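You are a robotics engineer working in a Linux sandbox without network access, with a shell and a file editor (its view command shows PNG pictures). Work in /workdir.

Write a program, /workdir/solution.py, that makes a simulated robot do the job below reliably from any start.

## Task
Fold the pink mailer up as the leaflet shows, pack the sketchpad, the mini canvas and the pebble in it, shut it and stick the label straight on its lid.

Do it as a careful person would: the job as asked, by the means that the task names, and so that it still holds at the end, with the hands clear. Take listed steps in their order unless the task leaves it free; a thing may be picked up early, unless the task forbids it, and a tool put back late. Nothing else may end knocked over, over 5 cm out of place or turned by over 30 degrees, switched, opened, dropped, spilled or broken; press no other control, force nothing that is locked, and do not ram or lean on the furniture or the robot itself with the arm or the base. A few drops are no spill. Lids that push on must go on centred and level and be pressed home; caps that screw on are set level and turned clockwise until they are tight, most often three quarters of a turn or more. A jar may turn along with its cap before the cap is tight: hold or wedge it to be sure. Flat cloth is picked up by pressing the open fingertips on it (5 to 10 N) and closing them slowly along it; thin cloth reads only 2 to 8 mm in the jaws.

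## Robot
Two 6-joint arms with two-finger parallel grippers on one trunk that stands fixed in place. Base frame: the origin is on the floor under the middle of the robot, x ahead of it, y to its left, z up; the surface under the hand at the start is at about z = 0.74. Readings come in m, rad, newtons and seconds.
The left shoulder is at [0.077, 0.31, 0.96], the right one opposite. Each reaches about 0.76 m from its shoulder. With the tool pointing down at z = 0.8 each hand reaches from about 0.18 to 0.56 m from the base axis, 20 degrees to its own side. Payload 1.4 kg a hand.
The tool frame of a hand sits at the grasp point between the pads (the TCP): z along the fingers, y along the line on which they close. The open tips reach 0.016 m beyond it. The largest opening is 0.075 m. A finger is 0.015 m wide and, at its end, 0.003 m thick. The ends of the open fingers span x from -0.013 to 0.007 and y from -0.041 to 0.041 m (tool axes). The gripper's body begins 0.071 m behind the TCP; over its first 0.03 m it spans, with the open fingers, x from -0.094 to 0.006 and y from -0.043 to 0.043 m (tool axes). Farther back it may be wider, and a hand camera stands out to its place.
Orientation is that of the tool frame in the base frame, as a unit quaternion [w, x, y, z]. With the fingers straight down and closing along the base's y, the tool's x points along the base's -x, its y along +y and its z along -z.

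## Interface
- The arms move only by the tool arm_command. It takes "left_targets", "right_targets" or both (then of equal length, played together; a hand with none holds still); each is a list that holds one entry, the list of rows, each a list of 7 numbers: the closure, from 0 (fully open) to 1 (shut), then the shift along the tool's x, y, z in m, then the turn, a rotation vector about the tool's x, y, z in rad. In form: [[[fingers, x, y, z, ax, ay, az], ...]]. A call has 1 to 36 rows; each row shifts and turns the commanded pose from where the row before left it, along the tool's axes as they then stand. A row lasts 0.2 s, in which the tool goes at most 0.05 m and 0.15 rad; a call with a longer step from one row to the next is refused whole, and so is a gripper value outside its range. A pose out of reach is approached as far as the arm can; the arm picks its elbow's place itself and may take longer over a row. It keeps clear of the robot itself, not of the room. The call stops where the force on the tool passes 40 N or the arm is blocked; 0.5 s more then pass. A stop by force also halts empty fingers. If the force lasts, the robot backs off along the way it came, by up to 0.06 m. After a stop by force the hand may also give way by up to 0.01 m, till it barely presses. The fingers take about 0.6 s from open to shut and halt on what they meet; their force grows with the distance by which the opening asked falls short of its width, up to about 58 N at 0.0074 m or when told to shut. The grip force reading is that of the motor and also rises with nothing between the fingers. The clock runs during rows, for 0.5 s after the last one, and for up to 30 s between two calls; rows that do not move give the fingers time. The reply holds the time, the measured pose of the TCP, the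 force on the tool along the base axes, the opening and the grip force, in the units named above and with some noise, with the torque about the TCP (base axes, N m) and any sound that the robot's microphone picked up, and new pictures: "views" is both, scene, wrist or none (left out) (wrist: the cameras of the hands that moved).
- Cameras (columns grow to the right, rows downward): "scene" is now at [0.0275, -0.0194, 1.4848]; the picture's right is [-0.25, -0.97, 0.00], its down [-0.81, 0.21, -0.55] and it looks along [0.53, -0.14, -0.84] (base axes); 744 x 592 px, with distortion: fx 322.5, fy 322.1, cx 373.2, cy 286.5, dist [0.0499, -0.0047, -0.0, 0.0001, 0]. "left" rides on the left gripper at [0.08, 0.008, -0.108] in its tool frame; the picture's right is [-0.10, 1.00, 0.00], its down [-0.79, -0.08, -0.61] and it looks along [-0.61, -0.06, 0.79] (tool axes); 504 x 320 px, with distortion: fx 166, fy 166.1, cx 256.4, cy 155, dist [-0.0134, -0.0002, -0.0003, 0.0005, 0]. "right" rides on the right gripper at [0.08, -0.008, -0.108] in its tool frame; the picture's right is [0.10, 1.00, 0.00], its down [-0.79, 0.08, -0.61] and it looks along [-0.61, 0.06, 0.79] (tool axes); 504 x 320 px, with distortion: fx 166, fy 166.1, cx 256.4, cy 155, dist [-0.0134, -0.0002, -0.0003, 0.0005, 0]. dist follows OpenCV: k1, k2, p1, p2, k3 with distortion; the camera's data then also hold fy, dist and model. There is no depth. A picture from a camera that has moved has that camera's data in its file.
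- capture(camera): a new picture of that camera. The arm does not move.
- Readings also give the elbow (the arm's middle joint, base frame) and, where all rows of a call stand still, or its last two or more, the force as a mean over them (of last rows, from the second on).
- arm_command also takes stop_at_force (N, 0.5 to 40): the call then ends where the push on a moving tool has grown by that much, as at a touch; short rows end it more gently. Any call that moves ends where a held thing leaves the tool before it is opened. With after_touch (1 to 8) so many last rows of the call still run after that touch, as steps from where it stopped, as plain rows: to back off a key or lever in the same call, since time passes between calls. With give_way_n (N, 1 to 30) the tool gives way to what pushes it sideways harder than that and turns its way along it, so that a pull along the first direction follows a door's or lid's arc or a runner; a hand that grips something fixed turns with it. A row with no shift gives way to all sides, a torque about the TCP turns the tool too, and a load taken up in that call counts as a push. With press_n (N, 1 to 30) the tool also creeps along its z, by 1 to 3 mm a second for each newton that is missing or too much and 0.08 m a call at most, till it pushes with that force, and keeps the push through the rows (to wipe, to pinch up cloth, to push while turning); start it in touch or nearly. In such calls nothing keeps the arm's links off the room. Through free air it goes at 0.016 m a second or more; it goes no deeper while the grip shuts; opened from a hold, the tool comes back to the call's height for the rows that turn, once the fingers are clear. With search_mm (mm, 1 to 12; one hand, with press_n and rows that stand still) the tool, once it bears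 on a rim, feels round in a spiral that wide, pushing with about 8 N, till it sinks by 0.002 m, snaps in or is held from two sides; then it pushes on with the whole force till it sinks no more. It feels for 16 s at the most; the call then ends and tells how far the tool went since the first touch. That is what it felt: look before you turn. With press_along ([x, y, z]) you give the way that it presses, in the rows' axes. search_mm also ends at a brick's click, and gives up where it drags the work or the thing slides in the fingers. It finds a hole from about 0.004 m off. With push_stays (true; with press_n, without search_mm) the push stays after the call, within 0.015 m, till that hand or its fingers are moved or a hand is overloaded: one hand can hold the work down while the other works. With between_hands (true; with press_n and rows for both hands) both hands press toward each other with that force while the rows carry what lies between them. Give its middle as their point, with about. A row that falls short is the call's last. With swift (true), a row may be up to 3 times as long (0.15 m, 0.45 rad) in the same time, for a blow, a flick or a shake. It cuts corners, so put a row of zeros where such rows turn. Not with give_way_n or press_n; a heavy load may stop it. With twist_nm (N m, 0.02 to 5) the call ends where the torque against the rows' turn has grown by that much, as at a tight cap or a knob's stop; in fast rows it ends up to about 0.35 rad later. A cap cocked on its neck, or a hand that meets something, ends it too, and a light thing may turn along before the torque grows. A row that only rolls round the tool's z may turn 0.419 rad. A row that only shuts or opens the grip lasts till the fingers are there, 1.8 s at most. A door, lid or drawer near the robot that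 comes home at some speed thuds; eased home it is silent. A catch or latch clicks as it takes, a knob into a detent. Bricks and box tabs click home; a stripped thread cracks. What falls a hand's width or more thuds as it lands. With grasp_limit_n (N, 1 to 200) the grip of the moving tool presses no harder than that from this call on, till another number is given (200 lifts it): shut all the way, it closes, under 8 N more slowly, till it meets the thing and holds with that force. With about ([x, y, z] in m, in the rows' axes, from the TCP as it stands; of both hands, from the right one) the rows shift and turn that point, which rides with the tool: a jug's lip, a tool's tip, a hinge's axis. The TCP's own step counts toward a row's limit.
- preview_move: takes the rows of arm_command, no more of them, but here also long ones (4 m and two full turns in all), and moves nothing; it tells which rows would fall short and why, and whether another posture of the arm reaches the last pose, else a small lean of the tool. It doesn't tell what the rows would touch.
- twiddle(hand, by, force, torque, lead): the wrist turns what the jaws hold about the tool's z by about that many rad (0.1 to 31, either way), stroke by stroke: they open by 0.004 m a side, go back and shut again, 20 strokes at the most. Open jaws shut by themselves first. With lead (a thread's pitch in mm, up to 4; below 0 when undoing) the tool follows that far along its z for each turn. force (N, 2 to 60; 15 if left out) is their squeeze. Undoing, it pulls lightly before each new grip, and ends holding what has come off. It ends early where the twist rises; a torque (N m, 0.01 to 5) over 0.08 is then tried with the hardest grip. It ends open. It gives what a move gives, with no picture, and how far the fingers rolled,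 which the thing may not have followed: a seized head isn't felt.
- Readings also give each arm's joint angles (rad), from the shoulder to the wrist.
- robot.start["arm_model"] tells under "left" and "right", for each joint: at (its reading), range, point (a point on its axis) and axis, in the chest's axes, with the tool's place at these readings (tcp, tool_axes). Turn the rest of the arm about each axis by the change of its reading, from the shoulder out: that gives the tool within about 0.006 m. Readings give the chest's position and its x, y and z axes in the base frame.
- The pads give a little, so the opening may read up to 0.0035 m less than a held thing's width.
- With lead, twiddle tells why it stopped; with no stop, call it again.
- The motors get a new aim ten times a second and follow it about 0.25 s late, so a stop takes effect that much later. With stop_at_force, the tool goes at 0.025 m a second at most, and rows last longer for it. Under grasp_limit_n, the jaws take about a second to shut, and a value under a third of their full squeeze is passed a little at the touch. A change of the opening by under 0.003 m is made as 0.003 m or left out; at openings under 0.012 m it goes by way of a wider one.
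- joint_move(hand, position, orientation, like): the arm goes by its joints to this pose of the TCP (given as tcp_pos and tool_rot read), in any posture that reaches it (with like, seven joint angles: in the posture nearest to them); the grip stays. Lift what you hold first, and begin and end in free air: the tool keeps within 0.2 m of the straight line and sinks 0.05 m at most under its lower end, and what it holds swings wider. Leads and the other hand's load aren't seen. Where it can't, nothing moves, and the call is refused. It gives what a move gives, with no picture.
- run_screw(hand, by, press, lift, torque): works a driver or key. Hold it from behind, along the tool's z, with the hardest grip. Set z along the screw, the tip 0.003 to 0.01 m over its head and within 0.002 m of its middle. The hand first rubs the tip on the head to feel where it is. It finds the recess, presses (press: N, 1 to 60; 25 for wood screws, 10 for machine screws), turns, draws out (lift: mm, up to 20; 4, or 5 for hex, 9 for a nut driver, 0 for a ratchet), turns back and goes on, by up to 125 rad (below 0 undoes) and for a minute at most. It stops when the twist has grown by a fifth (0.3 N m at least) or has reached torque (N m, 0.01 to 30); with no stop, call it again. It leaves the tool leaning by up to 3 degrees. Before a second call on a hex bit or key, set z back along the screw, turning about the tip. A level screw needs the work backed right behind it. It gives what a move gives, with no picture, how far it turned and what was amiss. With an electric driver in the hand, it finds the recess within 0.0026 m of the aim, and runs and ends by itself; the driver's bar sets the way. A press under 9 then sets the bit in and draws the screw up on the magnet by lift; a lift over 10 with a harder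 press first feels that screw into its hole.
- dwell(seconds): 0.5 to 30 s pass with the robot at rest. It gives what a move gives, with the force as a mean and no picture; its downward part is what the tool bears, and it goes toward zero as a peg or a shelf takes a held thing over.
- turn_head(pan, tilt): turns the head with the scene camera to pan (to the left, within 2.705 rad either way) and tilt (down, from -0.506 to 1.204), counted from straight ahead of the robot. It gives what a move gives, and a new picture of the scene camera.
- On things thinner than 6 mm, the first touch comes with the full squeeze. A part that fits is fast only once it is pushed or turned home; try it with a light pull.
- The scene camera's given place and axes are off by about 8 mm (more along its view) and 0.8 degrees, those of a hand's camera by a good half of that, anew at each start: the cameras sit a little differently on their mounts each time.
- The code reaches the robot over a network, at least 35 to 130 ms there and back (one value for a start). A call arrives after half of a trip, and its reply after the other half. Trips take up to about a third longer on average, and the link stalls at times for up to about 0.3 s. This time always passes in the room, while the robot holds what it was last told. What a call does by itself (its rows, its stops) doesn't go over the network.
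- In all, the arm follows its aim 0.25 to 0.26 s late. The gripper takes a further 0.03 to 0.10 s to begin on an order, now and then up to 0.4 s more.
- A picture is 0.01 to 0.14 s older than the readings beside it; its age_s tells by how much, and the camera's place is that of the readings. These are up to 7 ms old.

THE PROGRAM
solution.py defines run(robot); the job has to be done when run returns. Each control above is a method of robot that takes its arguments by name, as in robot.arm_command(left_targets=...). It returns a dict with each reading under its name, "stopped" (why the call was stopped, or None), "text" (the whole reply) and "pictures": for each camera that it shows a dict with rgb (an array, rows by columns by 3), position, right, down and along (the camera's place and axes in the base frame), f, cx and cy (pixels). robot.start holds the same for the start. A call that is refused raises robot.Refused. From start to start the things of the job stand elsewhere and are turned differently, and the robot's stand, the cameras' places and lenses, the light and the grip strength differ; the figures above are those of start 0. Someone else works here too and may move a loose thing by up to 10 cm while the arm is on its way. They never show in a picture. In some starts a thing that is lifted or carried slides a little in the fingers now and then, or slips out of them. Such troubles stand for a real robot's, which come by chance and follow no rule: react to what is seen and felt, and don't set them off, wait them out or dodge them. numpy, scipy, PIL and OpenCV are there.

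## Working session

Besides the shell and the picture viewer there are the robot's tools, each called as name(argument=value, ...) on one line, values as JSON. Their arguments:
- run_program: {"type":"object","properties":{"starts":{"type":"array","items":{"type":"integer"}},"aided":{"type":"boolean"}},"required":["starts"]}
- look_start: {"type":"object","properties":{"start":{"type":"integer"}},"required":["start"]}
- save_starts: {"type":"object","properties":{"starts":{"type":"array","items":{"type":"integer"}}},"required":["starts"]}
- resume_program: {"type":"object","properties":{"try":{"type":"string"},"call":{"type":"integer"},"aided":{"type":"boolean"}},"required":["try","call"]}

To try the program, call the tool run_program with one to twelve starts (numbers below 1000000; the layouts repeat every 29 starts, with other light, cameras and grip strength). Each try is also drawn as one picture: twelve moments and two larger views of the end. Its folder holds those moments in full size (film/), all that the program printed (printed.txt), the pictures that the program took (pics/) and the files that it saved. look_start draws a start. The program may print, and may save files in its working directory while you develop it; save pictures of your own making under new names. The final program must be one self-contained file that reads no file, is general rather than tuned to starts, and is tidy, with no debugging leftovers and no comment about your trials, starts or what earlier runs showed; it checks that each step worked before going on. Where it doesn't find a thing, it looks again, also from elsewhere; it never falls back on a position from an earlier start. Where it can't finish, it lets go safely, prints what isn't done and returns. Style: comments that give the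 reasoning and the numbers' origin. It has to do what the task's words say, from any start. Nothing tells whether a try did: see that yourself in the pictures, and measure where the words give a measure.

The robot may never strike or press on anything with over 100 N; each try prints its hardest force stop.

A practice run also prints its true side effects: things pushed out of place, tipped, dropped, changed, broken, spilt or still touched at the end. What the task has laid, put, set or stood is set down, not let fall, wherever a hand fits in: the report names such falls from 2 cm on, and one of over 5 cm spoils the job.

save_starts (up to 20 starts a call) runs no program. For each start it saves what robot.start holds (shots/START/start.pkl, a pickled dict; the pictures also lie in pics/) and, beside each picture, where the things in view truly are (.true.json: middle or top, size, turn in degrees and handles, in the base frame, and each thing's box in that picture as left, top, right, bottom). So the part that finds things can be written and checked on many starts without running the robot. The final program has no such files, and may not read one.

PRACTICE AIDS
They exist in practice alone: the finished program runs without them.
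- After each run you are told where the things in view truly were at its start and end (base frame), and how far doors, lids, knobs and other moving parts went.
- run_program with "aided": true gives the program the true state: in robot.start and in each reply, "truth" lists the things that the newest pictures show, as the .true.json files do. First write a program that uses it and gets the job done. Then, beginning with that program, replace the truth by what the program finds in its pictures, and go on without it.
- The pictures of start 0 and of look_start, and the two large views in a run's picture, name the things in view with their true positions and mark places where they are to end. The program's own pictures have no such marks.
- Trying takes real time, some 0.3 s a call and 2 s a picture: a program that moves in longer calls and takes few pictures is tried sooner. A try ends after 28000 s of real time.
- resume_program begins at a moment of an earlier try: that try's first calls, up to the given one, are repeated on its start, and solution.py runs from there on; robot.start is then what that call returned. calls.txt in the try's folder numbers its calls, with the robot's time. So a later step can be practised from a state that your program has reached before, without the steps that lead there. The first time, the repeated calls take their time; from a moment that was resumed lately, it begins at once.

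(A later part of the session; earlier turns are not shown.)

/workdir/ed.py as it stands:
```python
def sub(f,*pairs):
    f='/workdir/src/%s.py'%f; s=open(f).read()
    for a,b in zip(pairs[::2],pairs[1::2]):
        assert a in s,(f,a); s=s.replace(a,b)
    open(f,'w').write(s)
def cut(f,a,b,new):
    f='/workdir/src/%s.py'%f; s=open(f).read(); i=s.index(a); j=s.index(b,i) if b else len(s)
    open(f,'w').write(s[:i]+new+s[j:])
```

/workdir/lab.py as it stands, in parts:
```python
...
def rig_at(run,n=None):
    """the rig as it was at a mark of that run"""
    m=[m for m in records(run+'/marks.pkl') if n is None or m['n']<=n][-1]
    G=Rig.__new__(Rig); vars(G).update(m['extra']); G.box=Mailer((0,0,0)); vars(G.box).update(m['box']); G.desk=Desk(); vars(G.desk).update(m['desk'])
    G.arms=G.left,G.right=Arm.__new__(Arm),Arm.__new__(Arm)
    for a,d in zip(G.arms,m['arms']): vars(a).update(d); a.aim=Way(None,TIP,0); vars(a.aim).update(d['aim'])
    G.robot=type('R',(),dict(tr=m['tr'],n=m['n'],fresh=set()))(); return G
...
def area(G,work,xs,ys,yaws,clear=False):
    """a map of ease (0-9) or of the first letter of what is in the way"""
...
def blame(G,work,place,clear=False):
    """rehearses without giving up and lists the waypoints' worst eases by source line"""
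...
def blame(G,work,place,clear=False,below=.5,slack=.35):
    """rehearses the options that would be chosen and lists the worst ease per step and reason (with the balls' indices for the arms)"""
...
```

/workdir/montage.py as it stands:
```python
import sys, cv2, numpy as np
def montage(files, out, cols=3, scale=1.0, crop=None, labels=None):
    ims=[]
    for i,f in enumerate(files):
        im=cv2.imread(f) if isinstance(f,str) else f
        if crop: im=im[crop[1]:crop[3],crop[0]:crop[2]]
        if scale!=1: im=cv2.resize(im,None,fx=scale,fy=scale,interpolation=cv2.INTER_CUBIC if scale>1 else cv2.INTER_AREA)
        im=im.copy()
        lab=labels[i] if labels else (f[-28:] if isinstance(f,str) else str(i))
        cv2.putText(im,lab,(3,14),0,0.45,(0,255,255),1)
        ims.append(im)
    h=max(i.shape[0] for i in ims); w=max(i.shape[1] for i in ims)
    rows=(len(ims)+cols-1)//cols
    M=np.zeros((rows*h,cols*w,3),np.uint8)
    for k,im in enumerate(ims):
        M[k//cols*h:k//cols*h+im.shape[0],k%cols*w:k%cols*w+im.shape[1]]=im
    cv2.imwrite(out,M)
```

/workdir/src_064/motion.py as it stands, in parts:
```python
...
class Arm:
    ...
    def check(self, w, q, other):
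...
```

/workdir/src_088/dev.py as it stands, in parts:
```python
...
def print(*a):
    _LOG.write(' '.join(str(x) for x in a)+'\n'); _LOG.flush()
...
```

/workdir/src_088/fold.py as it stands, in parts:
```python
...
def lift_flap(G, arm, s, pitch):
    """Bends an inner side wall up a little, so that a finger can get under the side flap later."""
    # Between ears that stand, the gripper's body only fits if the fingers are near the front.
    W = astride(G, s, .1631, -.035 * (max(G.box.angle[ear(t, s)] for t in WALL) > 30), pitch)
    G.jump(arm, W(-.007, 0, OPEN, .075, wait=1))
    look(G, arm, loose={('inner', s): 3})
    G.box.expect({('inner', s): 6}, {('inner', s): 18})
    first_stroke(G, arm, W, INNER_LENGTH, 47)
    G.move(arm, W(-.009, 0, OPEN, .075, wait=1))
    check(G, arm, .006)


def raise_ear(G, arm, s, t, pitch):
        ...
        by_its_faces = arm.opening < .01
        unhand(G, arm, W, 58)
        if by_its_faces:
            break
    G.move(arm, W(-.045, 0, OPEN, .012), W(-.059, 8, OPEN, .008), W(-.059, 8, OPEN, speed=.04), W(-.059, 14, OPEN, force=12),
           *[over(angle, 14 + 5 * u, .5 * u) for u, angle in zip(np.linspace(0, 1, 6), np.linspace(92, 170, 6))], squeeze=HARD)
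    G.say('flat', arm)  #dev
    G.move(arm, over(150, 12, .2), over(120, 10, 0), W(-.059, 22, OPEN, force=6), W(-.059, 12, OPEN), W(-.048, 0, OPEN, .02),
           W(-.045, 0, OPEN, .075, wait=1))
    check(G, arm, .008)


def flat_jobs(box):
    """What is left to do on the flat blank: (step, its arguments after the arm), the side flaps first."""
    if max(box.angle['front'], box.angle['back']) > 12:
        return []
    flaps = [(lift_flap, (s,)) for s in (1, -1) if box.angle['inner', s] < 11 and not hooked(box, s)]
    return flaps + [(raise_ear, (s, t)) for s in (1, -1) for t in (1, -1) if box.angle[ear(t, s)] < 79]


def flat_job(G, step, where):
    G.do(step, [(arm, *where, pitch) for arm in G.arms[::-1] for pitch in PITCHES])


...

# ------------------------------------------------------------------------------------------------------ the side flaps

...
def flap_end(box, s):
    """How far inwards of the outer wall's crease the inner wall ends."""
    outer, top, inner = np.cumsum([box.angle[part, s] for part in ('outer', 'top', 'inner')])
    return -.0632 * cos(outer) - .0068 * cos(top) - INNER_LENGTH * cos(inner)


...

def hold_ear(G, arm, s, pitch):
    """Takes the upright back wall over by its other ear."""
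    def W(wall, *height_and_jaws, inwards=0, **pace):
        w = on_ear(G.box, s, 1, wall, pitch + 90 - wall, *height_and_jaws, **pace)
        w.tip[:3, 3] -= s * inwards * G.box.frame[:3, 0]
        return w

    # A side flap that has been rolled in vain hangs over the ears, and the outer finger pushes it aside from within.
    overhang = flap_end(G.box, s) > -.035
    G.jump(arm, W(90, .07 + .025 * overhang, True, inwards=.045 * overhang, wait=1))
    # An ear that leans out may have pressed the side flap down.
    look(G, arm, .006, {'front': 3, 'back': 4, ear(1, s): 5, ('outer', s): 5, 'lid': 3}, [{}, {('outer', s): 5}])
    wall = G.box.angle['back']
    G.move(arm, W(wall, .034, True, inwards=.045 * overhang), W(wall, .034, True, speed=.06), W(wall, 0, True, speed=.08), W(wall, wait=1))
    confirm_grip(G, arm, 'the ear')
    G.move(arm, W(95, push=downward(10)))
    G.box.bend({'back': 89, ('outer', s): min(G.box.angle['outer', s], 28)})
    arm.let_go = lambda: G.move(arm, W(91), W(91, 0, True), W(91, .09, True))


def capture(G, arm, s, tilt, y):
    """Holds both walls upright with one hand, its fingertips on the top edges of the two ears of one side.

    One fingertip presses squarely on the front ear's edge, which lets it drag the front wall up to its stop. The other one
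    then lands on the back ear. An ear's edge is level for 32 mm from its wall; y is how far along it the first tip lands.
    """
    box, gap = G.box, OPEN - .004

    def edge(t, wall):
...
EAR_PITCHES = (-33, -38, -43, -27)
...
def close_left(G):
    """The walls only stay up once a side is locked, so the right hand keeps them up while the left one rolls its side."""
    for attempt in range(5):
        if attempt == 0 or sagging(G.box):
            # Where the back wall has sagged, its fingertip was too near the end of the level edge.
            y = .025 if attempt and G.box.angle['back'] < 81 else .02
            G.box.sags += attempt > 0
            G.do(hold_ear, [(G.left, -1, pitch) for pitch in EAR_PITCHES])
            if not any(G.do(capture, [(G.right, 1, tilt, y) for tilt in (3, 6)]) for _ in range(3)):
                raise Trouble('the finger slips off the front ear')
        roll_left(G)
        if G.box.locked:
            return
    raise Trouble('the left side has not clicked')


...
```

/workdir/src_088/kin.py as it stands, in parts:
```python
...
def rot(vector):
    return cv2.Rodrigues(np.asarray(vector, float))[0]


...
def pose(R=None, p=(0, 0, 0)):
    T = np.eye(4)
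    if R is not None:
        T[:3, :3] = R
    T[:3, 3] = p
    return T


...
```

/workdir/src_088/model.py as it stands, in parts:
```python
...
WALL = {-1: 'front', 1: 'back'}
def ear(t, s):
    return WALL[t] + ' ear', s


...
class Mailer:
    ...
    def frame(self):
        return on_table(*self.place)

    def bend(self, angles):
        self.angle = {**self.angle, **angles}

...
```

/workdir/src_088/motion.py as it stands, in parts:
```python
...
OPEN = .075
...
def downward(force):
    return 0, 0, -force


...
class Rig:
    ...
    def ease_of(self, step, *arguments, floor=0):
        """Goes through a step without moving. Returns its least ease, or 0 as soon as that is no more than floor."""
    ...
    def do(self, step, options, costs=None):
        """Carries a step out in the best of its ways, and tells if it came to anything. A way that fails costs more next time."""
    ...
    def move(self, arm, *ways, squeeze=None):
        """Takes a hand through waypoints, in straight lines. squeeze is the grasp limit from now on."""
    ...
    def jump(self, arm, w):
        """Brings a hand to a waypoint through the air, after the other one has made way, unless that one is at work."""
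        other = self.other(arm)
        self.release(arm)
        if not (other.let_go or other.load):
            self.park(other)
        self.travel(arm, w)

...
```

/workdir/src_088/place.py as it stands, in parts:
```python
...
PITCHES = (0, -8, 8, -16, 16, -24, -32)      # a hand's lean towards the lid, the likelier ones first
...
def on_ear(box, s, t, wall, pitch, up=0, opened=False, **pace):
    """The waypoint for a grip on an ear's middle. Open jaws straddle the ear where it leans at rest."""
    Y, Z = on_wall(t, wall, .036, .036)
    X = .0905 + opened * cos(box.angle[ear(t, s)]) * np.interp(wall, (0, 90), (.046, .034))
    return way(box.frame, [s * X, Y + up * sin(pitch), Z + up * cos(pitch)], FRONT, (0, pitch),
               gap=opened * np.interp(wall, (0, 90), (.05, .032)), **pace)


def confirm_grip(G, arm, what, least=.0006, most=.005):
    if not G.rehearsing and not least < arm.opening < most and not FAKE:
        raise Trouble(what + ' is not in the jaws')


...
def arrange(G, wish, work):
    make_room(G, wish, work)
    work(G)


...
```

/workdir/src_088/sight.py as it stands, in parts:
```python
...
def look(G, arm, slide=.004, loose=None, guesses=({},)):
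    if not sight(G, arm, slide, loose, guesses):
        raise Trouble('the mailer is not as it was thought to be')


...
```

```bash
cd /workdir && sed -n 90,125p lab.py; cat > t34.py <<'EOF'
from lab import *
run='/workdir/runs/088_start73'
G=rig_at(run,278); G.desk.face_down={}
print({k:round(v) for k,v in G.box.angle.items() if abs(v)>5}, flap_end(G.box,-1))
def close_at(G):
    G.box.bend({'back': 90, 'base': 0})
    G.move(G.right, on_ear(G.box, 1, 1, 94, -38))
    G.right.let_go = lambda: None
    close_left(G)
G.box.bend({'back': 90, 'base': 0})
area(G,close_at,(.35,.37,.39),np.arange(-.27,-.14,.015),range(-150,-109,5))
blame(G,close_at,(.37,-.24,-134))
EOF
python3 t34.py
```

```text
    import traceback
    if clear: G.desk.clouds={}; G.desk.put('x',[(2,2,2)])
    for a in G.arms: a.let_go=a.hold=None
    out={}; need,weigh,choose=Rig.need,Rig.weigh,Rig.choose; cur=[None,0,None]
    def n(S,room,least,plenty,why):
        if cur[1]: return need(S,room,least,plenty,why)
        e=(room-least)/(plenty-least); fr=[f for f in traceback.extract_stack() if f.name not in('n','w','move','weigh','jump','travel','need','do','ease_of','choose')][-1]
        k=(fr.name,fr.lineno,why)
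        if e<below and e<out.get(k,(9,))[0]:
            x=''
            if why=='the other arm':
                arm,w_=cur[2]; q=arm.solve(w_.tcp); b=arm.balls(q+arm.give(q,w_.at,w_.push)[0]); o=S.other(arm)
                D=np.array([cdist(b,o.balls(p))-APART[:,None]-APART for p in (o.q_aim,o.q_aim+o.give(o.q_aim,o.aim.at,o.aim.push)[0])]); x=''.join(map(str,np.unravel_index(D.argmin(),D.shape)))
            out[k]=(e,cur[0]+x if cur[0] else '')
    def w(S,arm,x):
        if not cur[1]: cur[0]=arm.side[0]+f3(apply(inv(S.box.frame),x.tip[:3,3])); cur[2]=arm,x
        weigh(S,arm,x)
    def c(S,step,options,costs=None):
        options=list(options); cur[1]+=1; S.slack=slack
        try: best=choose(S,step,options,costs)
        except Trouble:
            if cur[1]>1: raise
            best=options[0]
        finally: cur[1]-=1
        if not cur[1]: out[(step.__name__,len(out),'>')]=(9,' '.join(map(_arg,best)))
        return best
    Rig.need,Rig.weigh,Rig.choose=n,w,c
    def at(G):
        for a in G.arms: G.park(a)
        G.box.place=np.array(place,float); weigh_place(G,G.box.frame); work(G)
    try: G.ease_of(at)
    finally: Rig.need,Rig.weigh,Rig.choose=need,weigh,choose
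    print(place,' '.join('\n > %s %s:'%(k[0],v[1]) if k[2]=='>' else '%s %.2f %s;'%(k[2].split()[-1],*v) for k,v in out.items()))
def commands(run,n):
    """the commanded poses (left, right) at each row of call n, from the last mark before it"""
    G=rig_at(run,n-1); T={a.side:a.told for a in G.arms}; out=[]
{'base': 43, 'front': 51, 'back': 44, ('front ear', -1): 88, ('back ear', -1): 88, ('outer', -1): 46, ('top', -1): 61, ('inner', -1): 45, ('front ear', 1): 86, ('back ear', 1): 82, ('inner', 1): 15} 0.012323309496980892
yaw x=0.35    x=0.37    x=0.39    y -0.27 -0.1499999999999999
-150 rrraacccc rrrracccc rrrrrcccc
-145 ttttctccc rrrracccc rrrrrcccc
-140 ttttccccc rrraacccc rrrrccccc
-135 tttttcccc rrraccccc rrrracccc
-130 ttttccccc rrrcccccc rrrrccccc
-125 tttttcccc rrraccccc rrrcccccc
-120 ttttccccc rrraccccc rrrcccccc
-115 ttttccccc rrraccccc rrrrccccc
-110 ttaaacccc rrraccccc rrrrccccc
(0.37, -0.24, -134) 
 > hold_ear L -1 -33: arm -1.48 l[-47 -29 117]073; reach 0.26 l[-90 23 37]; arm -1.47 l[-47 4 66]063; 
 > capture R 1 6 0.02: arm 0.16 r[91 -45 64]077; arm 0.11 r[91 -23 62]077; 
 > roll_side L -1 -31 44 44: reach 0.49 l[-91 22 37]; arm 0.12 l[-91 22 37]077; things 0.13 l[-141 -15 6]; arm 0.45 l[-59 -15 33]077; arm -0.01 l[-61 -15 18]077; arm 0.31 l[-90 -15 14]077; arm 0.29 l[-90 -15 16]077; arm 0.29 l[-90 -15 16]077; arm 0.12 l[-90 -15 45]077;
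```

```bash
cd /workdir && cat > e.py <<'EOF'
from ed import *
cut('fold','def hold_ear','def capture','''def overhangs(box, s):
    """Whether a side flap, which has been rolled in vain, hangs over the ears."""
    return flap_end(box, s) > -.035


def hold_ear(G, arm, s, pitch, lean):
    """Takes the upright back wall over by its other ear.

    A flap that hangs over it is pushed aside from within; the hand then comes down leaning, which keeps its wrist out.
    """
    def W(wall, *height_and_jaws, within=False, **pace):
        w = on_ear(G.box, s, 1, wall, pitch + 90 - wall, *height_and_jaws, **pace)
        X, Y, _ = s * within * G.box.frame[:3, :3].T
        w.tip = pose(rot(math.radians(lean) * Y) @ w.tip[:3, :3], w.tip[:3, 3] - .045 * X)
        return w

    overhang = overhangs(G.box, s)
    G.jump(arm, W(90, .07 + .025 * overhang, True, within=overhang, wait=1))
    # An ear that leans out may have pressed the side flap down.
    look(G, arm, .006, {'front': 3, 'back': 4, ear(1, s): 5, ('outer', s): 5, 'lid': 3}, [{}, {('outer', s): 5}])
    wall = G.box.angle['back']
    G.move(arm, W(wall, .034, True, within=overhang), W(wall, .034, True, speed=.06), W(wall, 0, True, speed=.08), W(wall, wait=1))
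    confirm_grip(G, arm, 'the ear')
    G.move(arm, W(95, push=downward(10)))
    G.box.bend({'back': 89, ('outer', s): min(G.box.angle['outer', s], 28)})
    arm.let_go = lambda: G.move(arm, W(91), W(91, 0, True), W(91, .09, True))


''')
sub('fold','''            G.do(hold_ear, [(G.left, -1, pitch) for pitch in EAR_PITCHES])
''','''            leans = (0, 10, 20) if overhangs(G.box, -1) else (0,)
            G.do(hold_ear, [(G.left, -1, pitch, lean) for lean in leans for pitch in EAR_PITCHES])
''',
'''    G.move(arm, W(-.009, 0, OPEN, .075, wait=1))
    check(G, arm, .006)
''','''    G.move(arm, W(-.009, 0, OPEN, .075, wait=1))
    check(G, arm, .006)
    return bool(G.box.angle['inner', s] > 6)
''',
'''           W(-.045, 0, OPEN, .075, wait=1))
    check(G, arm, .008)
''','''           W(-.045, 0, OPEN, .075, wait=1))
    check(G, arm, .008)
    return bool(G.box.angle[name] > 10)
''')
cut('fold','def flat_job(','# ------------------------------------------------------------------------------------------------------ the side flaps','''def flat_job(G, step, where, pitches=PITCHES):
    G.do(step, [(arm, *where, pitch) for arm in G.arms[::-1] for pitch in pitches])


def crease_blank(G):
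    """Does one of these jobs: where the blank lies, if there is room for it, or else after moving the blank."""
    # A hand that leans far may find no grip, so after a stroke in vain every other one is made with less of a lean.
    misses = len(G.failed['lift_flap'] + G.failed['raise_ear'])
    jobs = [(*job, PITCHES[:5] if misses % 2 else PITCHES) for job in flat_jobs(G.box)]
    for job in jobs:
        if G.ease_of(flat_job, *job, floor=.6):
            return flat_job(G, *job)
    if max(G.box.angle[ear(t, s)] for t in WALL for s in WALL) > 55:
        return arrange(G, (.41, -.22, -90), lambda G: flat_job(G, *jobs[0]))
    G.do(flat_job, [job for job in flat_jobs(G.box) if job[0] is raise_ear])


''')
EOF
python3 e.py; grep -n '^PITCHES' src/*.py; sed -n '/^def way(/,/^def way_to/p' src/motion.py; python3 t34.py
```

```text
src/place.py:5:PITCHES = (0, -8, 8, -16, 16, -24, -32)      # a hand's lean towards the lid, the likelier ones first
def way(frame, tip, camera, lean=(0, 0), finger=None, gap=OPEN, grip=None, push=(0, 0, 0), back=0, **pace):
    """The waypoint for fingers that point down at tip, with everything given in the frame's axes.

    The camera is on the side that `camera` names and the hand leans by so many degrees towards X and Y. tip is the end
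    of the finger on the side that `finger` names, or else the middle between the two, `back` up from their ends. The
    jaws are `gap` apart, though they may be told to go to `grip`.
    """
    R = rot([0, math.radians(lean[0]), 0]) @ rot([-math.radians(lean[1]), 0, 0]) @ axes(-UP, camera)
    side = 0 if finger is None else np.sign(R[:, 1] @ finger)
    return Way(frame @ pose(R, tip), TIP + [0, side * gap / 2, -back], gap if grip is None else grip,
               frame[:3, :3] @ np.asarray(push, float), **pace)


def pair(frame, a, b, camera, lean, share=0, grip=None, push=(0, 0, 0), **pace):
    """The waypoint with one fingertip at a and the other at b; the push acts at that share of the way from a to b."""
    a, b = np.asarray(a, float), np.asarray(b, float)
    gap, line = length(b - a), unit(b - a)
    z = cross(line, camera)
    R = axes(-np.sign(z[2]) * z, cross(z, line))
    R = R @ rot([0, -math.radians(np.dot(lean, unit(R[:2, 0]))), 0])
    return Way(frame @ pose(R, a + share * (b - a)), TIP + [0, (share - .5) * gap * np.sign(R[:, 1] @ line), 0],
               gap if grip is None else grip, frame[:3, :3] @ np.asarray(push, float), **pace)


# ----------------------------------------------------------------------------------------------------------- one arm

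# The joints are springs with friction: their stiffness (N m / rad) and how far (rad) each trails a slow command. A force
# is made by commanding as far beyond the touch as the springs need for it, which the noisy force reading can't upset.
STIFFNESS = np.array([80., 80., 80., 10., 10., 10.])
DEAD_BAND = np.array([.004, .011, .009, .005, .007, .006])

# The joints' readings are off by some degrees, most at the wrist. Pictures show that the hand's place is nevertheless read
# truly, to 1 mm, where it points down at this spot (for the left arm), so the error is reckoned from there.
HOME = np.array([.345, .3, .8])

# Balls that stand for the arm: three on the forearm, one on a motor that juts from the wrist, two on the wrist, and these
# in the tool's frame for the gripper, its camera and its fingers. Against the trunk's shelf they have radii of their own.
HAND_BALLS = np.array([[-.044, 0, -.125], [-.044, 0, -.085], [.08, 0, -.108], [-.022, 0, -.04], [-.003, 0, 0]])
RADII = np.array([.06, .05, .04, .034, .063, .047, .047, .05, .025, .03, .006])
APART = RADII + [0, 0, 0, 0, -.006, .008, .012, .012, 0, 0, 0]      # the controller keeps the hands' bodies farther apart
SHELF, SHELF_RADII = np.array([[-1, -.461, 0], [.201, .461, .86]]), np.array([.063, .047, .047, .009, -.002, .018, -.01])
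# The corners of the gripper's body and of the camera, which reach the table first when the hand leans.
CORNERS = np.array(list(itertools.product((-.094, .006), (-.043, .043), (-.071, -.101)))
                   + list(itertools.product((.06, .1), (-.025, .025), (-.09, -.125))))


def hand_gap(tcp, opening, points):
    """How far the nearest of the points is from the fingers, the gripper's body and the camera, or a little less.

    A finger is straight on the camera's side, slopes at 45 degrees on the other, and thickens outwards.
    """
    P = (points - tcp[:3, 3]) @ tcp[:3, :3]
    P = P[(P * P).sum(axis=1) < .25 ** 2]
    x, y, up = P[:, 0], abs(P[:, 1]), TIP[2] - P[:, 2]
    beyond = y - opening / 2
    finger = np.max([x - .0065, (-.004 - up - x) / 1.41, -up, up - .087, -beyond,
                     beyond - np.interp(up, (0, .02, .045), (.003, .006, .015))], axis=0)
    body = np.max([x - .006, -.094 - x, y - .045, .087 - up, up - .19], axis=0)
    camera = np.max([-x, x - .1, y - .025, .106 - up, up - .141], axis=0)
    return np.min([finger, body, camera], initial=.1)


def ball_gap(centres, radii, points):
    return (np.sqrt(cdist(centres, points, 'sqeuclidean').min(axis=1, initial=1)) - radii).min()


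def row_between(start, goal, grip):
    step = inv(start) @ goal
    return [float(np.clip(1 - grip / OPEN, 0, 1)), *step[:3, 3].tolist(), *rotvec(step[:3, :3]).tolist()]


class Arm:
    """One arm. Poses are where the hand really is, as far as pictures have shown; only `told` is in the motors' terms."""

    def __init__(self, side, start):
        self.side, self.s = side, 1 if side == 'right' else -1
        self.offsets, self.shift, self.rest = np.zeros(6), np.zeros(3), np.eye(4)
        self.home = joints(self.s, pose(axes(-UP, (-1, 0, 0)), HOME * [1, -self.s, 1]))
        self.read(start)
        self.rebase(self.opening)
        self.mount, self.mount_errors = inv(self.told) @ View(start['pictures'][side]).pose, []
        self.hold, self.let_go = None, None  # how it holds the mailer, and how to let go of it
        self.load, self.put_back = 0, None   # the radius of what it carries, and how to be rid of that

    def read(self, reply):
        self.q = np.delete(reply[self.side + '_joint angles'], 2)
        self.opening = reply[self.side + '_opening']

    def pose_at(self, q):
        return pose(p=self.shift) @ linkage(self.s, q + self.offsets).tool @ self.rest

    def solve(self, tcp):
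        return joints(self.s, pose(p=-self.shift) @ tcp @ inv(self.rest)) - self.offsets

    def sensitivity(self):
        """How the hand shifts and turns with each joint's offset."""
        here, home = (jacobian(links, links.tool[:3, 3]) for links in (linkage(self.s, q + self.offsets) for q in (self.q, self.home)))
        return np.vstack([here[:3] - home[:3], here[3:]])

    @property
    def tcp(self):
        return self.pose_at(self.q)

    @property
    def lag(self):
        """From the last waypoint to where its point of the hand has come to rest."""
        return apply(self.tcp, self.aim.at) - self.aim.tip[:3, 3]

    def rebase(self, grip):
        """Goes on from where the hand stands, as the controller does after a stop, give or take some millimetres."""
        self.told, self.grip, self.exact = linkage(self.s, self.q).tool, grip, False
        self.aim, self.q_aim, self.lead = way_to(self.tcp, grip), self.q, np.zeros(6)

    def correct(self, change):
        """Takes in what a picture has told: six offsets of the joints, then a shift and a turn of the hand."""
        self.offsets, self.rest = self.offsets + change[:6], self.rest @ nudge(change[6:])
        self.shift = (linkage(self.s, self.home).tool - linkage(self.s, self.home + self.offsets).tool)[:3, 3]
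        self.aim.tip = self.pose_at(self.q_aim) @ pose(p=self.aim.at)

    def balls(self, q):
        tool, (_, _, elbow, wrist, centre, _), hinges = linkage(self.s, q)
        return np.vstack([elbow, (2 * elbow + wrist) / 3, (elbow + 2 * wrist) / 3, centre - .058 * self.s * hinges[4], wrist, centre,
                          apply(tool, HAND_BALLS)])

    def give(self, q, at, push):
        """How far the joints yield when the hand's point `at` pushes with that force, and which share of it they can make.

        The controller may take the arm for blocked once its command is some 0.11 m or 0.32 rad ahead.
        """
        if not push.any():
            return 0, 1
        links = linkage(self.s, q + self.offsets)
        J = jacobian(links, apply(links.tool, at))
        change = push @ J[:3] / STIFFNESS
        share = 1 / max(1, length(J[:3] @ change) / .097, length(J[3:] @ change) / .275)
        return share * change, share

    def plan(self, ways):
        """Cuts the waypoints up into rows. Returns these, as (opening, pose to tell), and the state after them."""
        rows, q, told, A, grip = [], self.q_aim, self.told, self.aim, self.aim.grip
        lead = np.clip(self.lead + 2 * (q - self.q), -DEAD_BAND, DEAD_BAND)
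        for B in ways:
            count = max(min(steps(T, B.tip, .2 * B.speed, .2 * B.turn) for T in (A.tip, A.tcp @ pose(p=B.at))),
                        math.ceil(abs(B.grip - A.grip) / .03), math.ceil(length(B.push - A.push) / 8))
            # The touch may come late, and at over 0.045 m/s it would be a knock. So a push sets in slowly.
            touch = B.push.any() and not A.push.any()
            if touch:
                count = max(count, math.ceil(1 + length(B.push) / 4 + (B.tip - A.tip)[:3, 3] @ unit(B.push) / .009))
            for u in np.arange(1, count + 1) / count:
                at, before = A.at + u * (B.at - A.at), q
                q = self.solve(between(A.tip, B.tip, u) @ pose(p=-at))
                lead = np.clip(lead + 3 * (q - before), -DEAD_BAND, DEAD_BAND)
                beyond = q + lead + self.give(q, at, A.push + u ** (1 + .7 * touch) * (B.push - A.push))[0]
                goal = linkage(self.s, np.clip(beyond, RANGES[:, 0] + .01, RANGES[:, 1] - .01)).tool
                # The jaws don't make changes of under 3 mm truly, so small ones are saved up.
                wanted = A.grip + u * (B.grip - A.grip)
                if u == 1 or min(abs(wanted - grip), abs(wanted - B.grip)) >= .004:
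                    grip = wanted
                parts = steps(told, goal, .048, .145)
                rows += [(grip, between(told, goal, (k + 1) / parts)) for k in range(parts)]
                told = goal
            rows += rows[-1:] * B.wait
            A = B
        return rows, (A, q, lead)

    def row(self, grip, goal):
        row = row_between(self.told, goal, grip)
        self.grip, self.told = grip, goal
        return row

    def resume(self, rows):
        """The rest of a move that was stopped, led in from where the hand has been left."""
        (grip, goal), self.told, self.exact = rows[0], linkage(self.s, self.q).tool, False
        count = steps(self.told, goal, .03, .12)
        return [(grip, between(self.told, goal, (k + 1) / count)) for k in range(count)] + rows[1:]


# ----------------------------------------------------------------------------------------------------------- the rig

class Rig:
    """The robot and what is known of its surroundings. It carries moves out or, while rehearsing, only weighs them."""

    def __init__(self, robot):
        self.robot, self.heard, self.labelled, self.failed = robot, '', False, collections.defaultdict(list)
        self.arms = self.left, self.right = Arm('left', robot.start), Arm('right', robot.start)
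        self.box, self.desk = Mailer((.45, -.15, -90)), Desk()      # somewhere ahead, till it has been found
        self.doubt, self.head_error = np.diag(DOUBT ** 2), np.eye(4)
        self.rehearsing, self.ease, self.floor, self.slack, self.why = False, 1, 0, 0, ''

    def other(self, arm):
        return self.left if arm is self.right else self.right

    def call(self, control, **arguments):
        try:
            reply = getattr(self.robot, control)(**arguments)
        except self.robot.Refused as refusal:
            for arm in self.arms:
                arm.rebase(arm.grip)
            raise Trouble(f'refused: {refusal}') from None
        self.heard += ''.join(re.findall(r'heard:.*', reply['text']))
        for arm in self.arms:
            if arm.side + '_opening' in reply:
                arm.read(reply)
        return reply

    # Rehearsing

    def need(self, room, least, plenty, why):
        """Notes how much room a rehearsed move has for something: an ease of 0 at the least, of 1 where it has plenty."""
        ease = (room - least) / (plenty - least) + self.slack
        if self.rehearsing and ease < self.ease:
            self.ease, self.why = ease, why
            if ease <= self.floor:
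                raise Trouble('no room: ' + why)

    def ease_of(self, step, *arguments, floor=0):
        """Goes through a step without moving. Returns its least ease, or 0 as soon as that is no more than floor."""
        saved = [(part, dict(vars(part))) for part in (self, self.box, self.desk, *self.arms)]
        self.rehearsing, self.ease, self.floor = True, 1, floor
        try:
            step(self, *arguments)
            return self.ease
        except Trouble:
            return 0
        finally:
            why = self.why
            for part, state in saved:
                vars(part).update(state)
            self.why = why

    def choose(self, step, options, costs=None, strict=False):
        """The arguments for which the step has most ease; a cost of 1 halves that. Without costs, earlier ones are cheaper."""
        options = list(options)
        weights = .5 ** (np.linspace(0, 1, len(options)) if costs is None else np.asarray(costs))
        if self.failed[step.__name__]:
            weights = weights * [.4 ** self.failed[step.__name__].count(str(option)) for option in options]
        least, most = (self.floor, self.ease) if self.rehearsing else (0, 1)
        best, merit = None, 0
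        for k in np.argsort(-weights, kind='stable'):
            if merit >= most * weights[k]:
                break
            ease = self.ease_of(step, *options[k], floor=max(least, merit / weights[k]))
            if ease > 0:
                best, merit = options[k], min(ease, most) * weights[k]
        if best is None and not (strict or self.rehearsing or self.slack):
            # Rather than give up, it uses up the safety margins.
            self.slack = .35
            try:
                return self.choose(step, options, costs)
            finally:
                self.slack = 0
        if best is None:
            raise Trouble(f'no room to {step.__name__.replace("_", " ")}: {self.why}')
        trace_choice(self, step, best)  #dev
        return best

    def do(self, step, options, costs=None):
        """Carries a step out in the best of its ways, and tells if it came to anything. A way that fails costs more next time."""
        best, result = self.choose(step, options, costs), False
        try:
            result = step(self, *best)
        finally:
            if result is False and not self.rehearsing:
                self.failed[step.__name__].append(str(best))
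        return result is not False

    def trunk_gap(self, balls):
        outside = np.maximum(0, np.maximum(SHELF[0] - balls[4:], balls[4:] - SHELF[1]))
        return (np.linalg.norm(outside, axis=1) - SHELF_RADII).min()

    def arms_gap(self, arm, balls):
        # The controller keeps the commanded poses apart too, and that of a hand that pushes lies well beyond it.
        other = self.other(arm)
        postures = [other.q_aim] + [other.q_aim + other.give(other.q_aim, other.aim.at, other.aim.push)[0]] * bool(other.aim.push.any())
        return min((cdist(balls, other.balls(q)) - APART[:, None] - APART).min() for q in postures)

    def weigh(self, arm, w):
        """Rehearses one waypoint. The hand's way round the card is part of each step; the forearm's is checked here."""
        tcp = w.tcp
        q = arm.solve(tcp)
        change, share = arm.give(q, w.at, w.push)
        beyond = q + change
        self.need(share, .48, .66, 'the push is too weak')
        # A nearly straight elbow and a wrist near its singular poses follow their commands badly.
        stretch = (UPPER_ARM + FOREARM) * (1 - math.cos(max(0, min(q[2], beyond[2]) - STRAIGHT_ELBOW) / 2))
        self.need(stretch if stretch > .0015 else -1, .003, .025, 'out of reach')
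        self.need(min((np.minimum(q, beyond) - RANGES[:, 0]).min(), (RANGES[:, 1] - np.maximum(q, beyond)).min()), .04, .16, 'a joint ends')
        self.need(min(q[4], math.pi - q[4]), .25, .4, 'the wrist is singular')
        balls = arm.balls(beyond)
        self.need(self.trunk_gap(balls), .008, .025, 'the trunk')
        self.need(self.arms_gap(arm, balls), .003, .022, 'the other arm')
        self.need(apply(tcp, CORNERS)[:, 2].min() - TABLE, .005, .013, 'the table')
        things, balls = self.desk.points, arm.balls(q + arm.offsets) + arm.shift
        gap = max(w.grip, 2 * abs(w.at[1]))
        self.need(min(hand_gap(tcp, gap, things), ball_gap(balls[:6], RADII[:6], things)), -.002, .018, 'other things')
        self.need(ball_gap(balls[1:5], RADII[1:5] - .015, self.box.points()), .003, .018, 'the mailer')
        arm.q_aim, arm.aim = q, w

    # Moving

    def crowded(self, arm, rows):
        """Whether the controller would halt these rows before the other arm; the balls tell that only to 2 cm."""
        if length(self.other(arm).told[:3, 3] - rows[-1][1][:3, 3]) > .4:
            return False
        goals = [arm.told] + [goal for _, goal in rows[::-math.ceil(len(rows) / 36)][::-1]]
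        targets = [row_between(a, b, arm.grip) for a, b in zip(goals, goals[1:])]
        return 'other arm' in self.call('preview_move', **{arm.side + '_targets': [targets]})['text']

    def dodged(self, arm, w):
        """The waypoint with the hand leaning 3 degrees away from the other arm, if it is near that."""
        balls, others = arm.balls(arm.solve(w.tcp)), self.other(arm).balls(self.other(arm).q_aim)
        gaps = cdist(balls, others) - APART[:, None] - APART
        i, j = np.unravel_index(gaps.argmin(), gaps.shape)
        turn = rot(.05 * (gaps[i, j] < .06) * unit(cross(balls[i] - w.tip[:3, 3], balls[i] - others[j])))
        return Way(pose(turn @ w.tip[:3, :3], w.tip[:3, 3]), w.at, w.grip, w.push, w.speed, w.turn, w.wait)

    def move(self, arm, *ways, squeeze=None):
        """Takes a hand through waypoints, in straight lines. squeeze is the grasp limit from now on."""
        if self.rehearsing:
            for w in ways:
                self.weigh(arm, w)
            return
        rows, state = arm.plan(ways)
        for _ in range(4):
            if not self.crowded(arm, rows):
                break
            print('DODGE', self.robot.n)  #dev
            ways = [self.dodged(arm, w) for w in ways]
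            rows, state = arm.plan(ways)
        queues, upsets, last, other = {arm: rows}, 0, ways[-1], self.other(arm)
        while queues:
            count = min(36, max(map(len, queues.values())))
            arguments = {'grasp_limit_n': squeeze} if squeeze and len(queues) == 1 else {}
            for a, rows in queues.items():
                arguments[a.side + '_targets'] = [[a.row(*row) for row in (rows + rows[-1:] * count)[:count]]]
            reply = self.call('arm_command', **arguments)
            upset = re.search(rf'row (\d+)(.*left the tool| .{other.side} hand.: the force)', reply['stopped'] or '')
            blocked = re.search(r'row (\d+).*blocked', reply['stopped'] or '')
            short = re.search(r'out of reach.*?row (\d+).*short by ([\d.]+) m and ([\d.]+) rad', reply['text'])
            if upset and not arm.load and upsets < 4:
                # Card that slides from between the pads ends a call as a lost grip does, and so does a jolt to the hand that
                # holds the box. Both hands then stop pushing.
                queues = {a: a.resume(queues.get(a, [])[int(upset[1]):] or [(a.grip, a.told)]) for a in self.arms}
                upsets += 1
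            elif blocked and last.push.any() and len(queues.get(arm, [])) - int(blocked[1]) <= last.wait + 1 and upsets < 2:
                # The lead that makes a push is now and then taken for a blocked arm. A weaker push is better than none.
                arm.rebase(arm.grip)
                last, upsets = Way(last.tip, last.at, last.grip, .75 * last.push, wait=1), upsets + 1
                rows, state = arm.plan([last])
                queues = {arm: rows, other: other.resume([(other.grip, other.told)])}
            elif short and not reply['stopped'] and float(short[2]) < (.015 if arm.let_go else .008) and float(short[3]) < .11 and upsets < 4:
                # A row that falls short ends the call too. If it is by little, the rest of the move is still good.
                done, upsets = int(short[1]), upsets + 1
                for a, rows in queues.items():
                    (a.grip, a.told), a.exact = rows[:done][-1], False
                queues = {a: rows[done:] for a, rows in queues.items() if rows[done:]}
            elif reply['stopped'] or 'out of reach' in reply['text']:
                for a in self.arms if reply['stopped'] else queues:
                    a.rebase(a.grip)
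                trace(self, arm, reply)  #dev
                raise Trouble(reply['stopped'] or 'out of reach')
            else:
                queues = {a: rows[count:] for a, rows in queues.items() if rows[count:]}
        arm.aim, arm.q_aim, arm.lead = state
        trace(self, arm, reply)  #dev

    def trimmed(self, arm, w):
        """The waypoint, moved against the error with which the hand has reached its last one."""
        if not self.rehearsing:
            w.tip[:3, 3] -= arm.lag
        return w

    def clasp(self, arm, opening, squeeze=HARD):
        """Moves the jaws alone; such a row lasts till they are there."""
        if not self.rehearsing:
            reply = self.call('arm_command', grasp_limit_n=squeeze, **{arm.side + '_targets': [[arm.row(opening, arm.told)]]})
            # Even a row that stands still may be found out of reach, and the controller then leans the hand by 3 degrees.
            arm.exact = arm.exact and not (reply['stopped'] or 'out of reach' in reply['text'])
            trace(self, arm, reply)  #dev
        arm.aim = Way(arm.aim.tip, arm.aim.at, opening, arm.aim.push)

    def free_room(self, arm, q, opening, points):
        """The least gap between the arm and anything at all, for moves through the air."""
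        tcp, balls = arm.pose_at(q), arm.balls(q)
        tip = apply(tcp, TIP)
        return min(hand_gap(tcp, opening, points), ball_gap(balls[:6], RADII[:6] - .01, points),
                   ball_gap([tip], arm.load, points) if arm.load else 1, self.trunk_gap(balls), self.arms_gap(arm, balls),
                   apply(tcp, CORNERS)[:, 2].min() - TABLE, tip[2] - opening / 2 * abs(tcp[2, 1]) - TABLE)

    def route(self, arm, goal, opening):
        """Joint angles that lead to the goal through the air: straight, or by way of higher poses at either end."""
        points = np.vstack([self.desk.points, self.box.points()])
        ends = [(arm.pose_at(q), self.free_room(arm, q, opening, points)) for q in (arm.q_aim, goal)]

        def sound(q):
            return (q > RANGES[:, 0] + .03).all() and (q < RANGES[:, 1] - .03).all() and .2 < q[4] < 2.95

        def above(q, tcp):
            shifts = [h * way_out for h in (.04, .09, .16) for way_out in (UP, -tcp[:3, 2])]
            shifts += [h * UP - .07 * self.box.frame[:3, 1] for h in (.02, .08)]
            return [tuple(p) for p in [q] + [arm.solve(pose(p=d) @ tcp) for d in shifts] if p is q or sound(p)]

        def line(a, b, step=.035):
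            # Each joint counts with its lever to the farthest part of the hand.
            return np.linspace(a, b, 2 + int(abs(np.subtract(b, a)) @ [.5, .5, .4, .25, .2, .1] / step))

        @functools.lru_cache(maxsize=None)
        def spare(a, b):
            # 3 cm are wanted, since the arm cuts corners, but near the ends no more than these have themselves.
            least = 1
            for q in line(a, b):
                p = arm.pose_at(q)[:3, 3]
                wanted = min(.03, *(gap + .3 * length(p - tcp[:3, 3]) for tcp, gap in ends)) - .004
                least = min(least, self.free_room(arm, q, opening, points) - wanted)
            return least

        # Between the two ends, the hand may also pass a pose that is drawn in and up, or one beside the box and before its lid.
        yaw, *_, roll = (arm.q_aim + goal) / 2
        beside = arm.solve(pose(between(ends[0][0], ends[1][0], .5)[:3, :3], apply(self.box.frame, [arm.s * .13, -.06, .2])))
        highs = [(), *(((yaw, lift, 1.4, 1.2, 1.57, roll),) for lift in (.3, 0))] + [(tuple(beside),)] * bool(sound(beside))
        routes = [(tuple(arm.q_aim), a, *high, b, tuple(goal))
                  for a in above(arm.q_aim, ends[0][0]) for b in above(goal, ends[1][0]) for high in highs]
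        routes.sort(key=lambda route: sum(len(line(a, b)) for a, b in zip(route, route[1:]) if a != b))
        best, most = None, -np.inf
        for route in routes:
            least = 0
            for leg in sorted(zip(route, route[1:]), key=lambda leg: len(line(*leg))):
                least = min(least, spare(*leg)) if least > most else least
            if least > most:
                best, most = route, least
            if most >= 0:
                break
        trace_route(self, arm, best, most)  #dev
        return [line(a, b, .06)[1:] for a, b in zip(best, best[1:]) if a != b]

    def travel(self, arm, w):
        if self.rehearsing:
            return self.weigh(arm, w)
        opening = arm.opening if arm.load else w.grip
        legs = self.route(arm, arm.solve(w.tcp), max(arm.opening, opening))
        ways = [way_to(arm.pose_at(q), arm.aim.grip if leg is legs[0] and len(legs) > 1 else w.grip, speed=.22, turn=.7)
                for leg in legs for q in leg]
        self.move(arm, *ways[:-1], Way(w.tip, w.at, w.grip, speed=.1, turn=.4), squeeze=None if arm.load else HARD)
        if not arm.exact or length(rotvec(arm.tcp[:3, :3].T @ w.tip[:3, :3])) > .035:
            # Rows only add to the commanded pose. A joint move sets it outright, which settles what a stop left open.
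            x, y, z, scalar = Rotation.from_matrix(arm.told[:3, :3]).as_quat()
            self.call('joint_move', hand=arm.side, position=arm.told[:3, 3].tolist(), orientation=[scalar, x, y, z],
                      like=np.insert(arm.q_aim, 2, 0).tolist())
            arm.exact = True

    def park(self, arm):
        """Takes an arm aside, clear of the work and of the head camera's view."""
        w = way(np.eye(4), [.23, -arm.s * .49, .97], (-1, 0, 0), gap=OPEN, grip=arm.aim.grip)
        if length(arm.aim.tip[:3, 3] - w.tip[:3, 3]) > .03:
            if self.rehearsing:
                arm.q_aim, arm.aim = arm.solve(w.tcp), w
            else:
                self.travel(arm, w)

    def jump(self, arm, w):
        """Brings a hand to a waypoint through the air, after the other one has made way, unless that one is at work."""
        other = self.other(arm)
        self.release(arm)
        if not (other.let_go or other.load):
            self.park(other)
        self.travel(arm, w)

    def release(self, *arms):
        for arm in arms:
            let_go, arm.let_go, arm.hold = arm.let_go, None, None
            if let_go:
                let_go()
{'base': 43, 'front': 51, 'back': 44, ('front ear', -1): 88, ('back ear', -1): 88, ('outer', -1): 46, ('top', -1): 61, ('inner', -1): 45, ('front ear', 1): 86, ('back ear', 1): 82, ('inner', 1): 15} 0.012323309496980892
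yaw x=0.35    x=0.37    x=0.39    y -0.27 -0.1499999999999999
-150 rrraacccc rrrracccc rrrrrcccc
-145 ttttctccc rrrracccc rrrrrcccc
-140 ttttccccc rrr00cccc rrrrccccc
-135 tttttcccc aaa0ccccc rraa0cccc
-130 ttttccccc aaacccccc aaaaccccc
-125 tttttcccc a000ccccc aa0cccccc
-120 ttttccccc a000ccccc a00cccccc
-115 ttttccccc aa00ccccc aa00ccccc
-110 tta00cccc mma0ccccc mma0ccccc
(0.37, -0.24, -134) 
 > hold_ear L -1 -38 20: 
 > capture R 1 6 0.02: arm 0.14 r[91 -45 64]077; arm 0.15 r[91 -23 62]077; 
 > roll_side L -1 -31 44 44: arm 0.10 l[-91 22 37]077; things 0.13 l[-141 -15 6]; arm 0.45 l[-59 -15 33]077; arm -0.01 l[-61 -15 18]077; arm 0.31 l[-90 -15 14]077; arm 0.29 l[-90 -15 16]077; arm 0.29 l[-90 -15 16]077; arm 0.12 l[-90 -15 45]077;
```

```bash
cd /workdir && cat mk.py && cut -c1-220 src/dev.py | sed -n 1,95p
```

```text
#!/usr/bin/env python3
"""mk.py [final] [from=RUN_startS:CALL] [stop=words] [say=0] [exp]"""
import sys,glob,pickle,base64,re,os,py_compile
os.chdir('/workdir'); opt=dict(a.split('=',1) if '=' in a else (a,1) for a in sys.argv[1:])
src=''.join(open('src/%s.py'%f).read() for f in 'kin model motion sight desk place fold pack shut label main'.split() if os.path.exists('src/%s.py'%f))
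if 'final' in opt:
    src=''.join(l for l in src.splitlines(True) if not l.rstrip().endswith('#dev')).replace(' and not FAKE','').replace(' or FAKE','')
else:
    if 'exp' in opt: src+=open('exp.py').read()
    src+=open('src/dev.py').read()
    if 'stop' in opt: src+='STOP_AT=%r\n'%opt['stop']
    if 'lost' in opt: src+='LOST_MAX=%s\n'%opt['lost']
    if opt.get('say')=='0': src+='SAY=False\n'
    if 'from' in opt:
        r,n=opt['from'].split(':'); run=glob.glob('runs/%s*'%r)[0]; f=open(run+'/marks.pkl','rb'); got=None
        while True:
            try: m=pickle.load(f)
            except EOFError: break
            if m['n']==int(n): got=m
        src+='import base64\nSTATE=pickle.loads(base64.b64decode(%r))\n'%base64.b64encode(pickle.dumps(got)).decode()
        print('resume',run[5:],'call',got['n'],got['name'])
open('solution.py','w').write(src); py_compile.compile('solution.py',doraise=True); print('built',len(src.splitlines()))
import pickle, time, builtins, os
_LOG=open('log.txt','w'); _T0=time.time(); INFO={}; FAKE=False; STATE=None; STOP_AT=None; SAY=True; LOST_MAX=99
def print(*a):
    _LOG.write(' '.join(str(x) for x in a)+'\n'); _LOG.flush()
def f3(v, k=1000): return '[' + ' '.join('%.0f' % (k * x) for x in v) + ']'
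TRUE={'front wall':'front','back wall':'back','lid':'lid','tuck flap':'tuck'}
for _w,_s in(('left',-1),('right',1)):
    for _a,_b in {'front ear':'front ear','back ear':'back ear','outer wall':'outer','wall top':'top','inner wall':'inner','lid wing':'wing'}.items(): TRUE[_w+' '+_a]=(_b,_s)
def short(n): return n if isinstance(n,str) else 'LR'[n[1]>0]+''.join(w[0] for w in n[0].split())
class Rec:
    def __init__(S,robot):
        S._r=robot; S.start=robot.start; S.Refused=robot.Refused; S._f=open('rec.pkl','wb'); S.tr={}; S.n=0; S.t=0; S.fresh=set(); S._log('start',{},robot.start)
    def _log(S,n,k,r):
        d={a:b for a,b in r.items() if a!='pictures'}; S.t=r.get('t',S.t)
        d['pictures']={c:{a:b for a,b in p.items() if a!='rgb'} for c,p in r.get('pictures',{}).items()}
        for t in r.get('truth') or []: S.tr[t['name']]=t
        if d['pictures']: S.fresh={TRUE[t['name'][12:]] for t in r.get('truth') or [] if t['name'][12:] in TRUE}
        if not FAKE: pickle.dump((S.n,n,k,d),S._f); S._f.flush()
    def __getattr__(S,n):
        f=getattr(S._r,n)
        def g(**k):
            r=f(**k); S.n+=1; S._log(n,k,r); return r
        return g
def true_angles(G): return {TRUE[k[12:]]:t['now'] for k,t in G.robot.tr.items() if k[12:] in TRUE and 'now' in t}
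def true_place(G):
    m=G.robot.tr.get('pink mailer'); return None if m is None else np.array([*m['centre'][:2],m['yaw']])
def trace(G,a,reply):
    M=G.box.frame; R=M[:3,:3].T; tip=apply(a.tcp,a.aim.at)
    snd=[l for l in reply['text'].split('\n') if not l.startswith(('t:','left','right','chest','head'))]
    print(' .%d'%G.robot.n,a.side[0],f3(apply(inv(M),tip)),'e',f3(R@a.lag),f3(R@rotvec(a.tcp[:3,:3]@a.aim.tip[:3,:3].T),57.3),'F',f3(R@reply[a.side+'_force'],1),'g%.1f/%.0f'%(a.opening*1000,reply[a.side+'_finger_force'])
def _arg(a):
    if isinstance(a,Arm): return a.side[0].upper()
    if callable(a): return a.__name__
    if isinstance(a,(np.ndarray,tuple)): return '('+' '.join(map(_arg,a))+')'
    return str(a) if a is None or isinstance(a,str) else '%.3g'%a
def trace_choice(G,step,best):
    if G.rehearsing: return
    e=G.ease_of(step,*best); print('>',step.__name__,*map(_arg,best),*(['ease %.2f'%(e-G.slack),G.why] if e<1 else []),'SLACK'*(G.slack>0))
def trace_route(G,arm,route,most):
    if most<-.004: print('ROUTE',arm.side,G.robot.n,'%.0f mm'%(most*1000),len(set(route)))
def trace_look(G,arm,view,fit,loose,good,d9):
    ta=true_angles(G); m=true_place(G); b=G.box; fresh=G.robot.fresh
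    d=f3(b.place*[1,1,.001]) if m is None else 'dm[%.0f %.0f %.0f]'%((b.place[0]-m[0])*1000,(b.place[1]-m[1])*1000,wrap(b.place[2]-m[2]))
    print('look%d'%G.robot.n,'s' if arm is None else arm.side[0],'' if good else 'BAD','%d/%d'%(fit.hits,fit.misses),d,'d'+f3(d9[6:]*[1,1,.001]),'h'+f3(d9[:3])+'%.1f'%np.degrees(length(d9[3:6])),
          ' '.join('%s=%.0f'%(short(n),b.angle[n])+('(%.0f)'%ta[n] if n in fresh else '') for n in NAMES if n in loose or (n in fresh and abs(ta[n]-b.angle[n])>7)))
    im=cv2.resize(view.rgb[...,::-1].astype(np.uint8),None,fx=1.5,fy=1.5,interpolation=cv2.INTER_CUBIC)
    for p,h,ms in zip(*INFO.get((fit.hits,fit.misses),([],[],[]))): cv2.circle(im,tuple(np.round(((p+.5)*1.5-.5)*16).astype(int).tolist()),16,(0,255,255) if h else (0,0,255) if ms else (255,0,0),-1,cv2.LINE_AA,4)
    INFO.clear(); cv2.imwrite('look%03d.jpg'%G.robot.n,im)
def trace_find(view,name,top,share):
    t=_G[0].robot.tr.get(name) if _G else None
    print('find',_G[0].robot.n if _G else '',name,'%.2f'%share,f3(top[:3,3]),'%.0f'%heading_of(top),'' if t is None else 'err'+f3(top[:2,3]-t['centre'][:2])+'%.0f'%wrap(heading_of(top)-t['yaw'],90))
def trace_chart(G,rgb,grid):
    im=np.ascontiguousarray(rgb[...,::-1].astype(np.uint8)); px=lambda P:np.round((np.asarray(P)[:,:2]-grid[0,0])/.005).astype(np.int32)
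    cv2.polylines(im,[px(G.desk.outline)],True,(255,255,255),1)
    for n,c in G.desk.clouds.items():
        for p in px(c): cv2.circle(im,tuple(p.tolist()),0,{'leaflet':(255,0,0),'board':(0,255,255),'clutter':(0,0,255)}.get(n,(255,0,255)),-1)
    cv2.imwrite('chart.png',np.rot90(im[:,50:250])[:,::-1])
def _say(G,txt,*arms):
    if G.rehearsing or FAKE or not SAY or not G.robot.tr: return
    o={}
    for a in arms:
        G.robot.capture(camera=a.side); ta=true_angles(G); o.update({short(n):round(ta[n]) for n in G.robot.fresh if abs(ta[n]-G.box.angle[n])>4})
    m=G.robot.tr['pink mailer']; print(txt,' '.join('%s=%s'%kv for kv in sorted(o.items())),'dm'+f3((true_place(G)-G.box.place)*[1,1,.001]),'tilt %d'%m['tilt'] if m['tilt']>1 else '')
Rig.say=_say
_G=[]; _MK=open('marks.pkl','wb')
class Stop(Exception): pass
def _mark(G,name,tries=None,lost=None):
    if G.rehearsing: return
    arms=[{k:(vars(v) if k=='aim' else None if k in('let_go','put_back') else v) for k,v in vars(a).items()} for a in G.arms]
    extra={k:v for k,v in vars(G).items() if k not in('robot','left','right','arms','box','desk')}
    pickle.dump(dict(name=name,n=G.robot.n,arms=arms,box=vars(G.box),desk=vars(G.desk),extra=extra,tr=G.robot.tr,tries=dict(tries or {}),lost=lost and lost.__name__),_MK); _MK.flush()
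    print('== %s | call %d t %.0f real %.0f'%(name,G.robot.n,G.robot.t,time.time()-_T0),f3(G.box.place*[1,1,.001]))
    if STOP_AT and name and STOP_AT in name: raise Stop
    if lost and tries['looking round']>=LOST_MAX: raise Stop
Rig.mark=_mark
_Rig_init=Rig.__init__
def _init(G,robot):
    global FAKE
    FAKE=type(robot).__name__=='Fake'
    if STATE:
        pic=dict(rgb=np.zeros((9,9,3)),along=[0,0,1],right=[1,0,0],position=[0,0,0],f=1,cx=1,cy=1)
        robot.start['pictures']=dict(left=pic,right=pic)
        for d in STATE['arms']:
            robot.start.setdefault(d['side']+'_opening',d['opening']); robot.start.setdefault(d['side']+'_joint angles',np.insert(d['q'],2,0))
    _Rig_init(G,Rec(robot)); _G.append(G)
Rig.__init__=_init
def begin(G,tries,lost):
    if STATE:
        for a,d in zip(G.arms,STATE['arms']):
            vars(a).update(d); a.aim=Way(None,TIP,0); vars(a.aim).update(d['aim'])
            if FAKE: G.robot._r.T[a.side]=a.told
            if a.hold: a.let_go=side_release(G,a,*a.hold)
        vars(G.box).update(STATE['box']); vars(G.desk).update(STATE['desk']); vars(G).update(STATE['extra']); G.robot.tr=dict(STATE['tr'],**({} if FAKE else G.robot.tr))
        G.robot.n=STATE['n']; lost=STATE['lost'] and globals()[STATE['lost']]
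    return G,tries,lost
```

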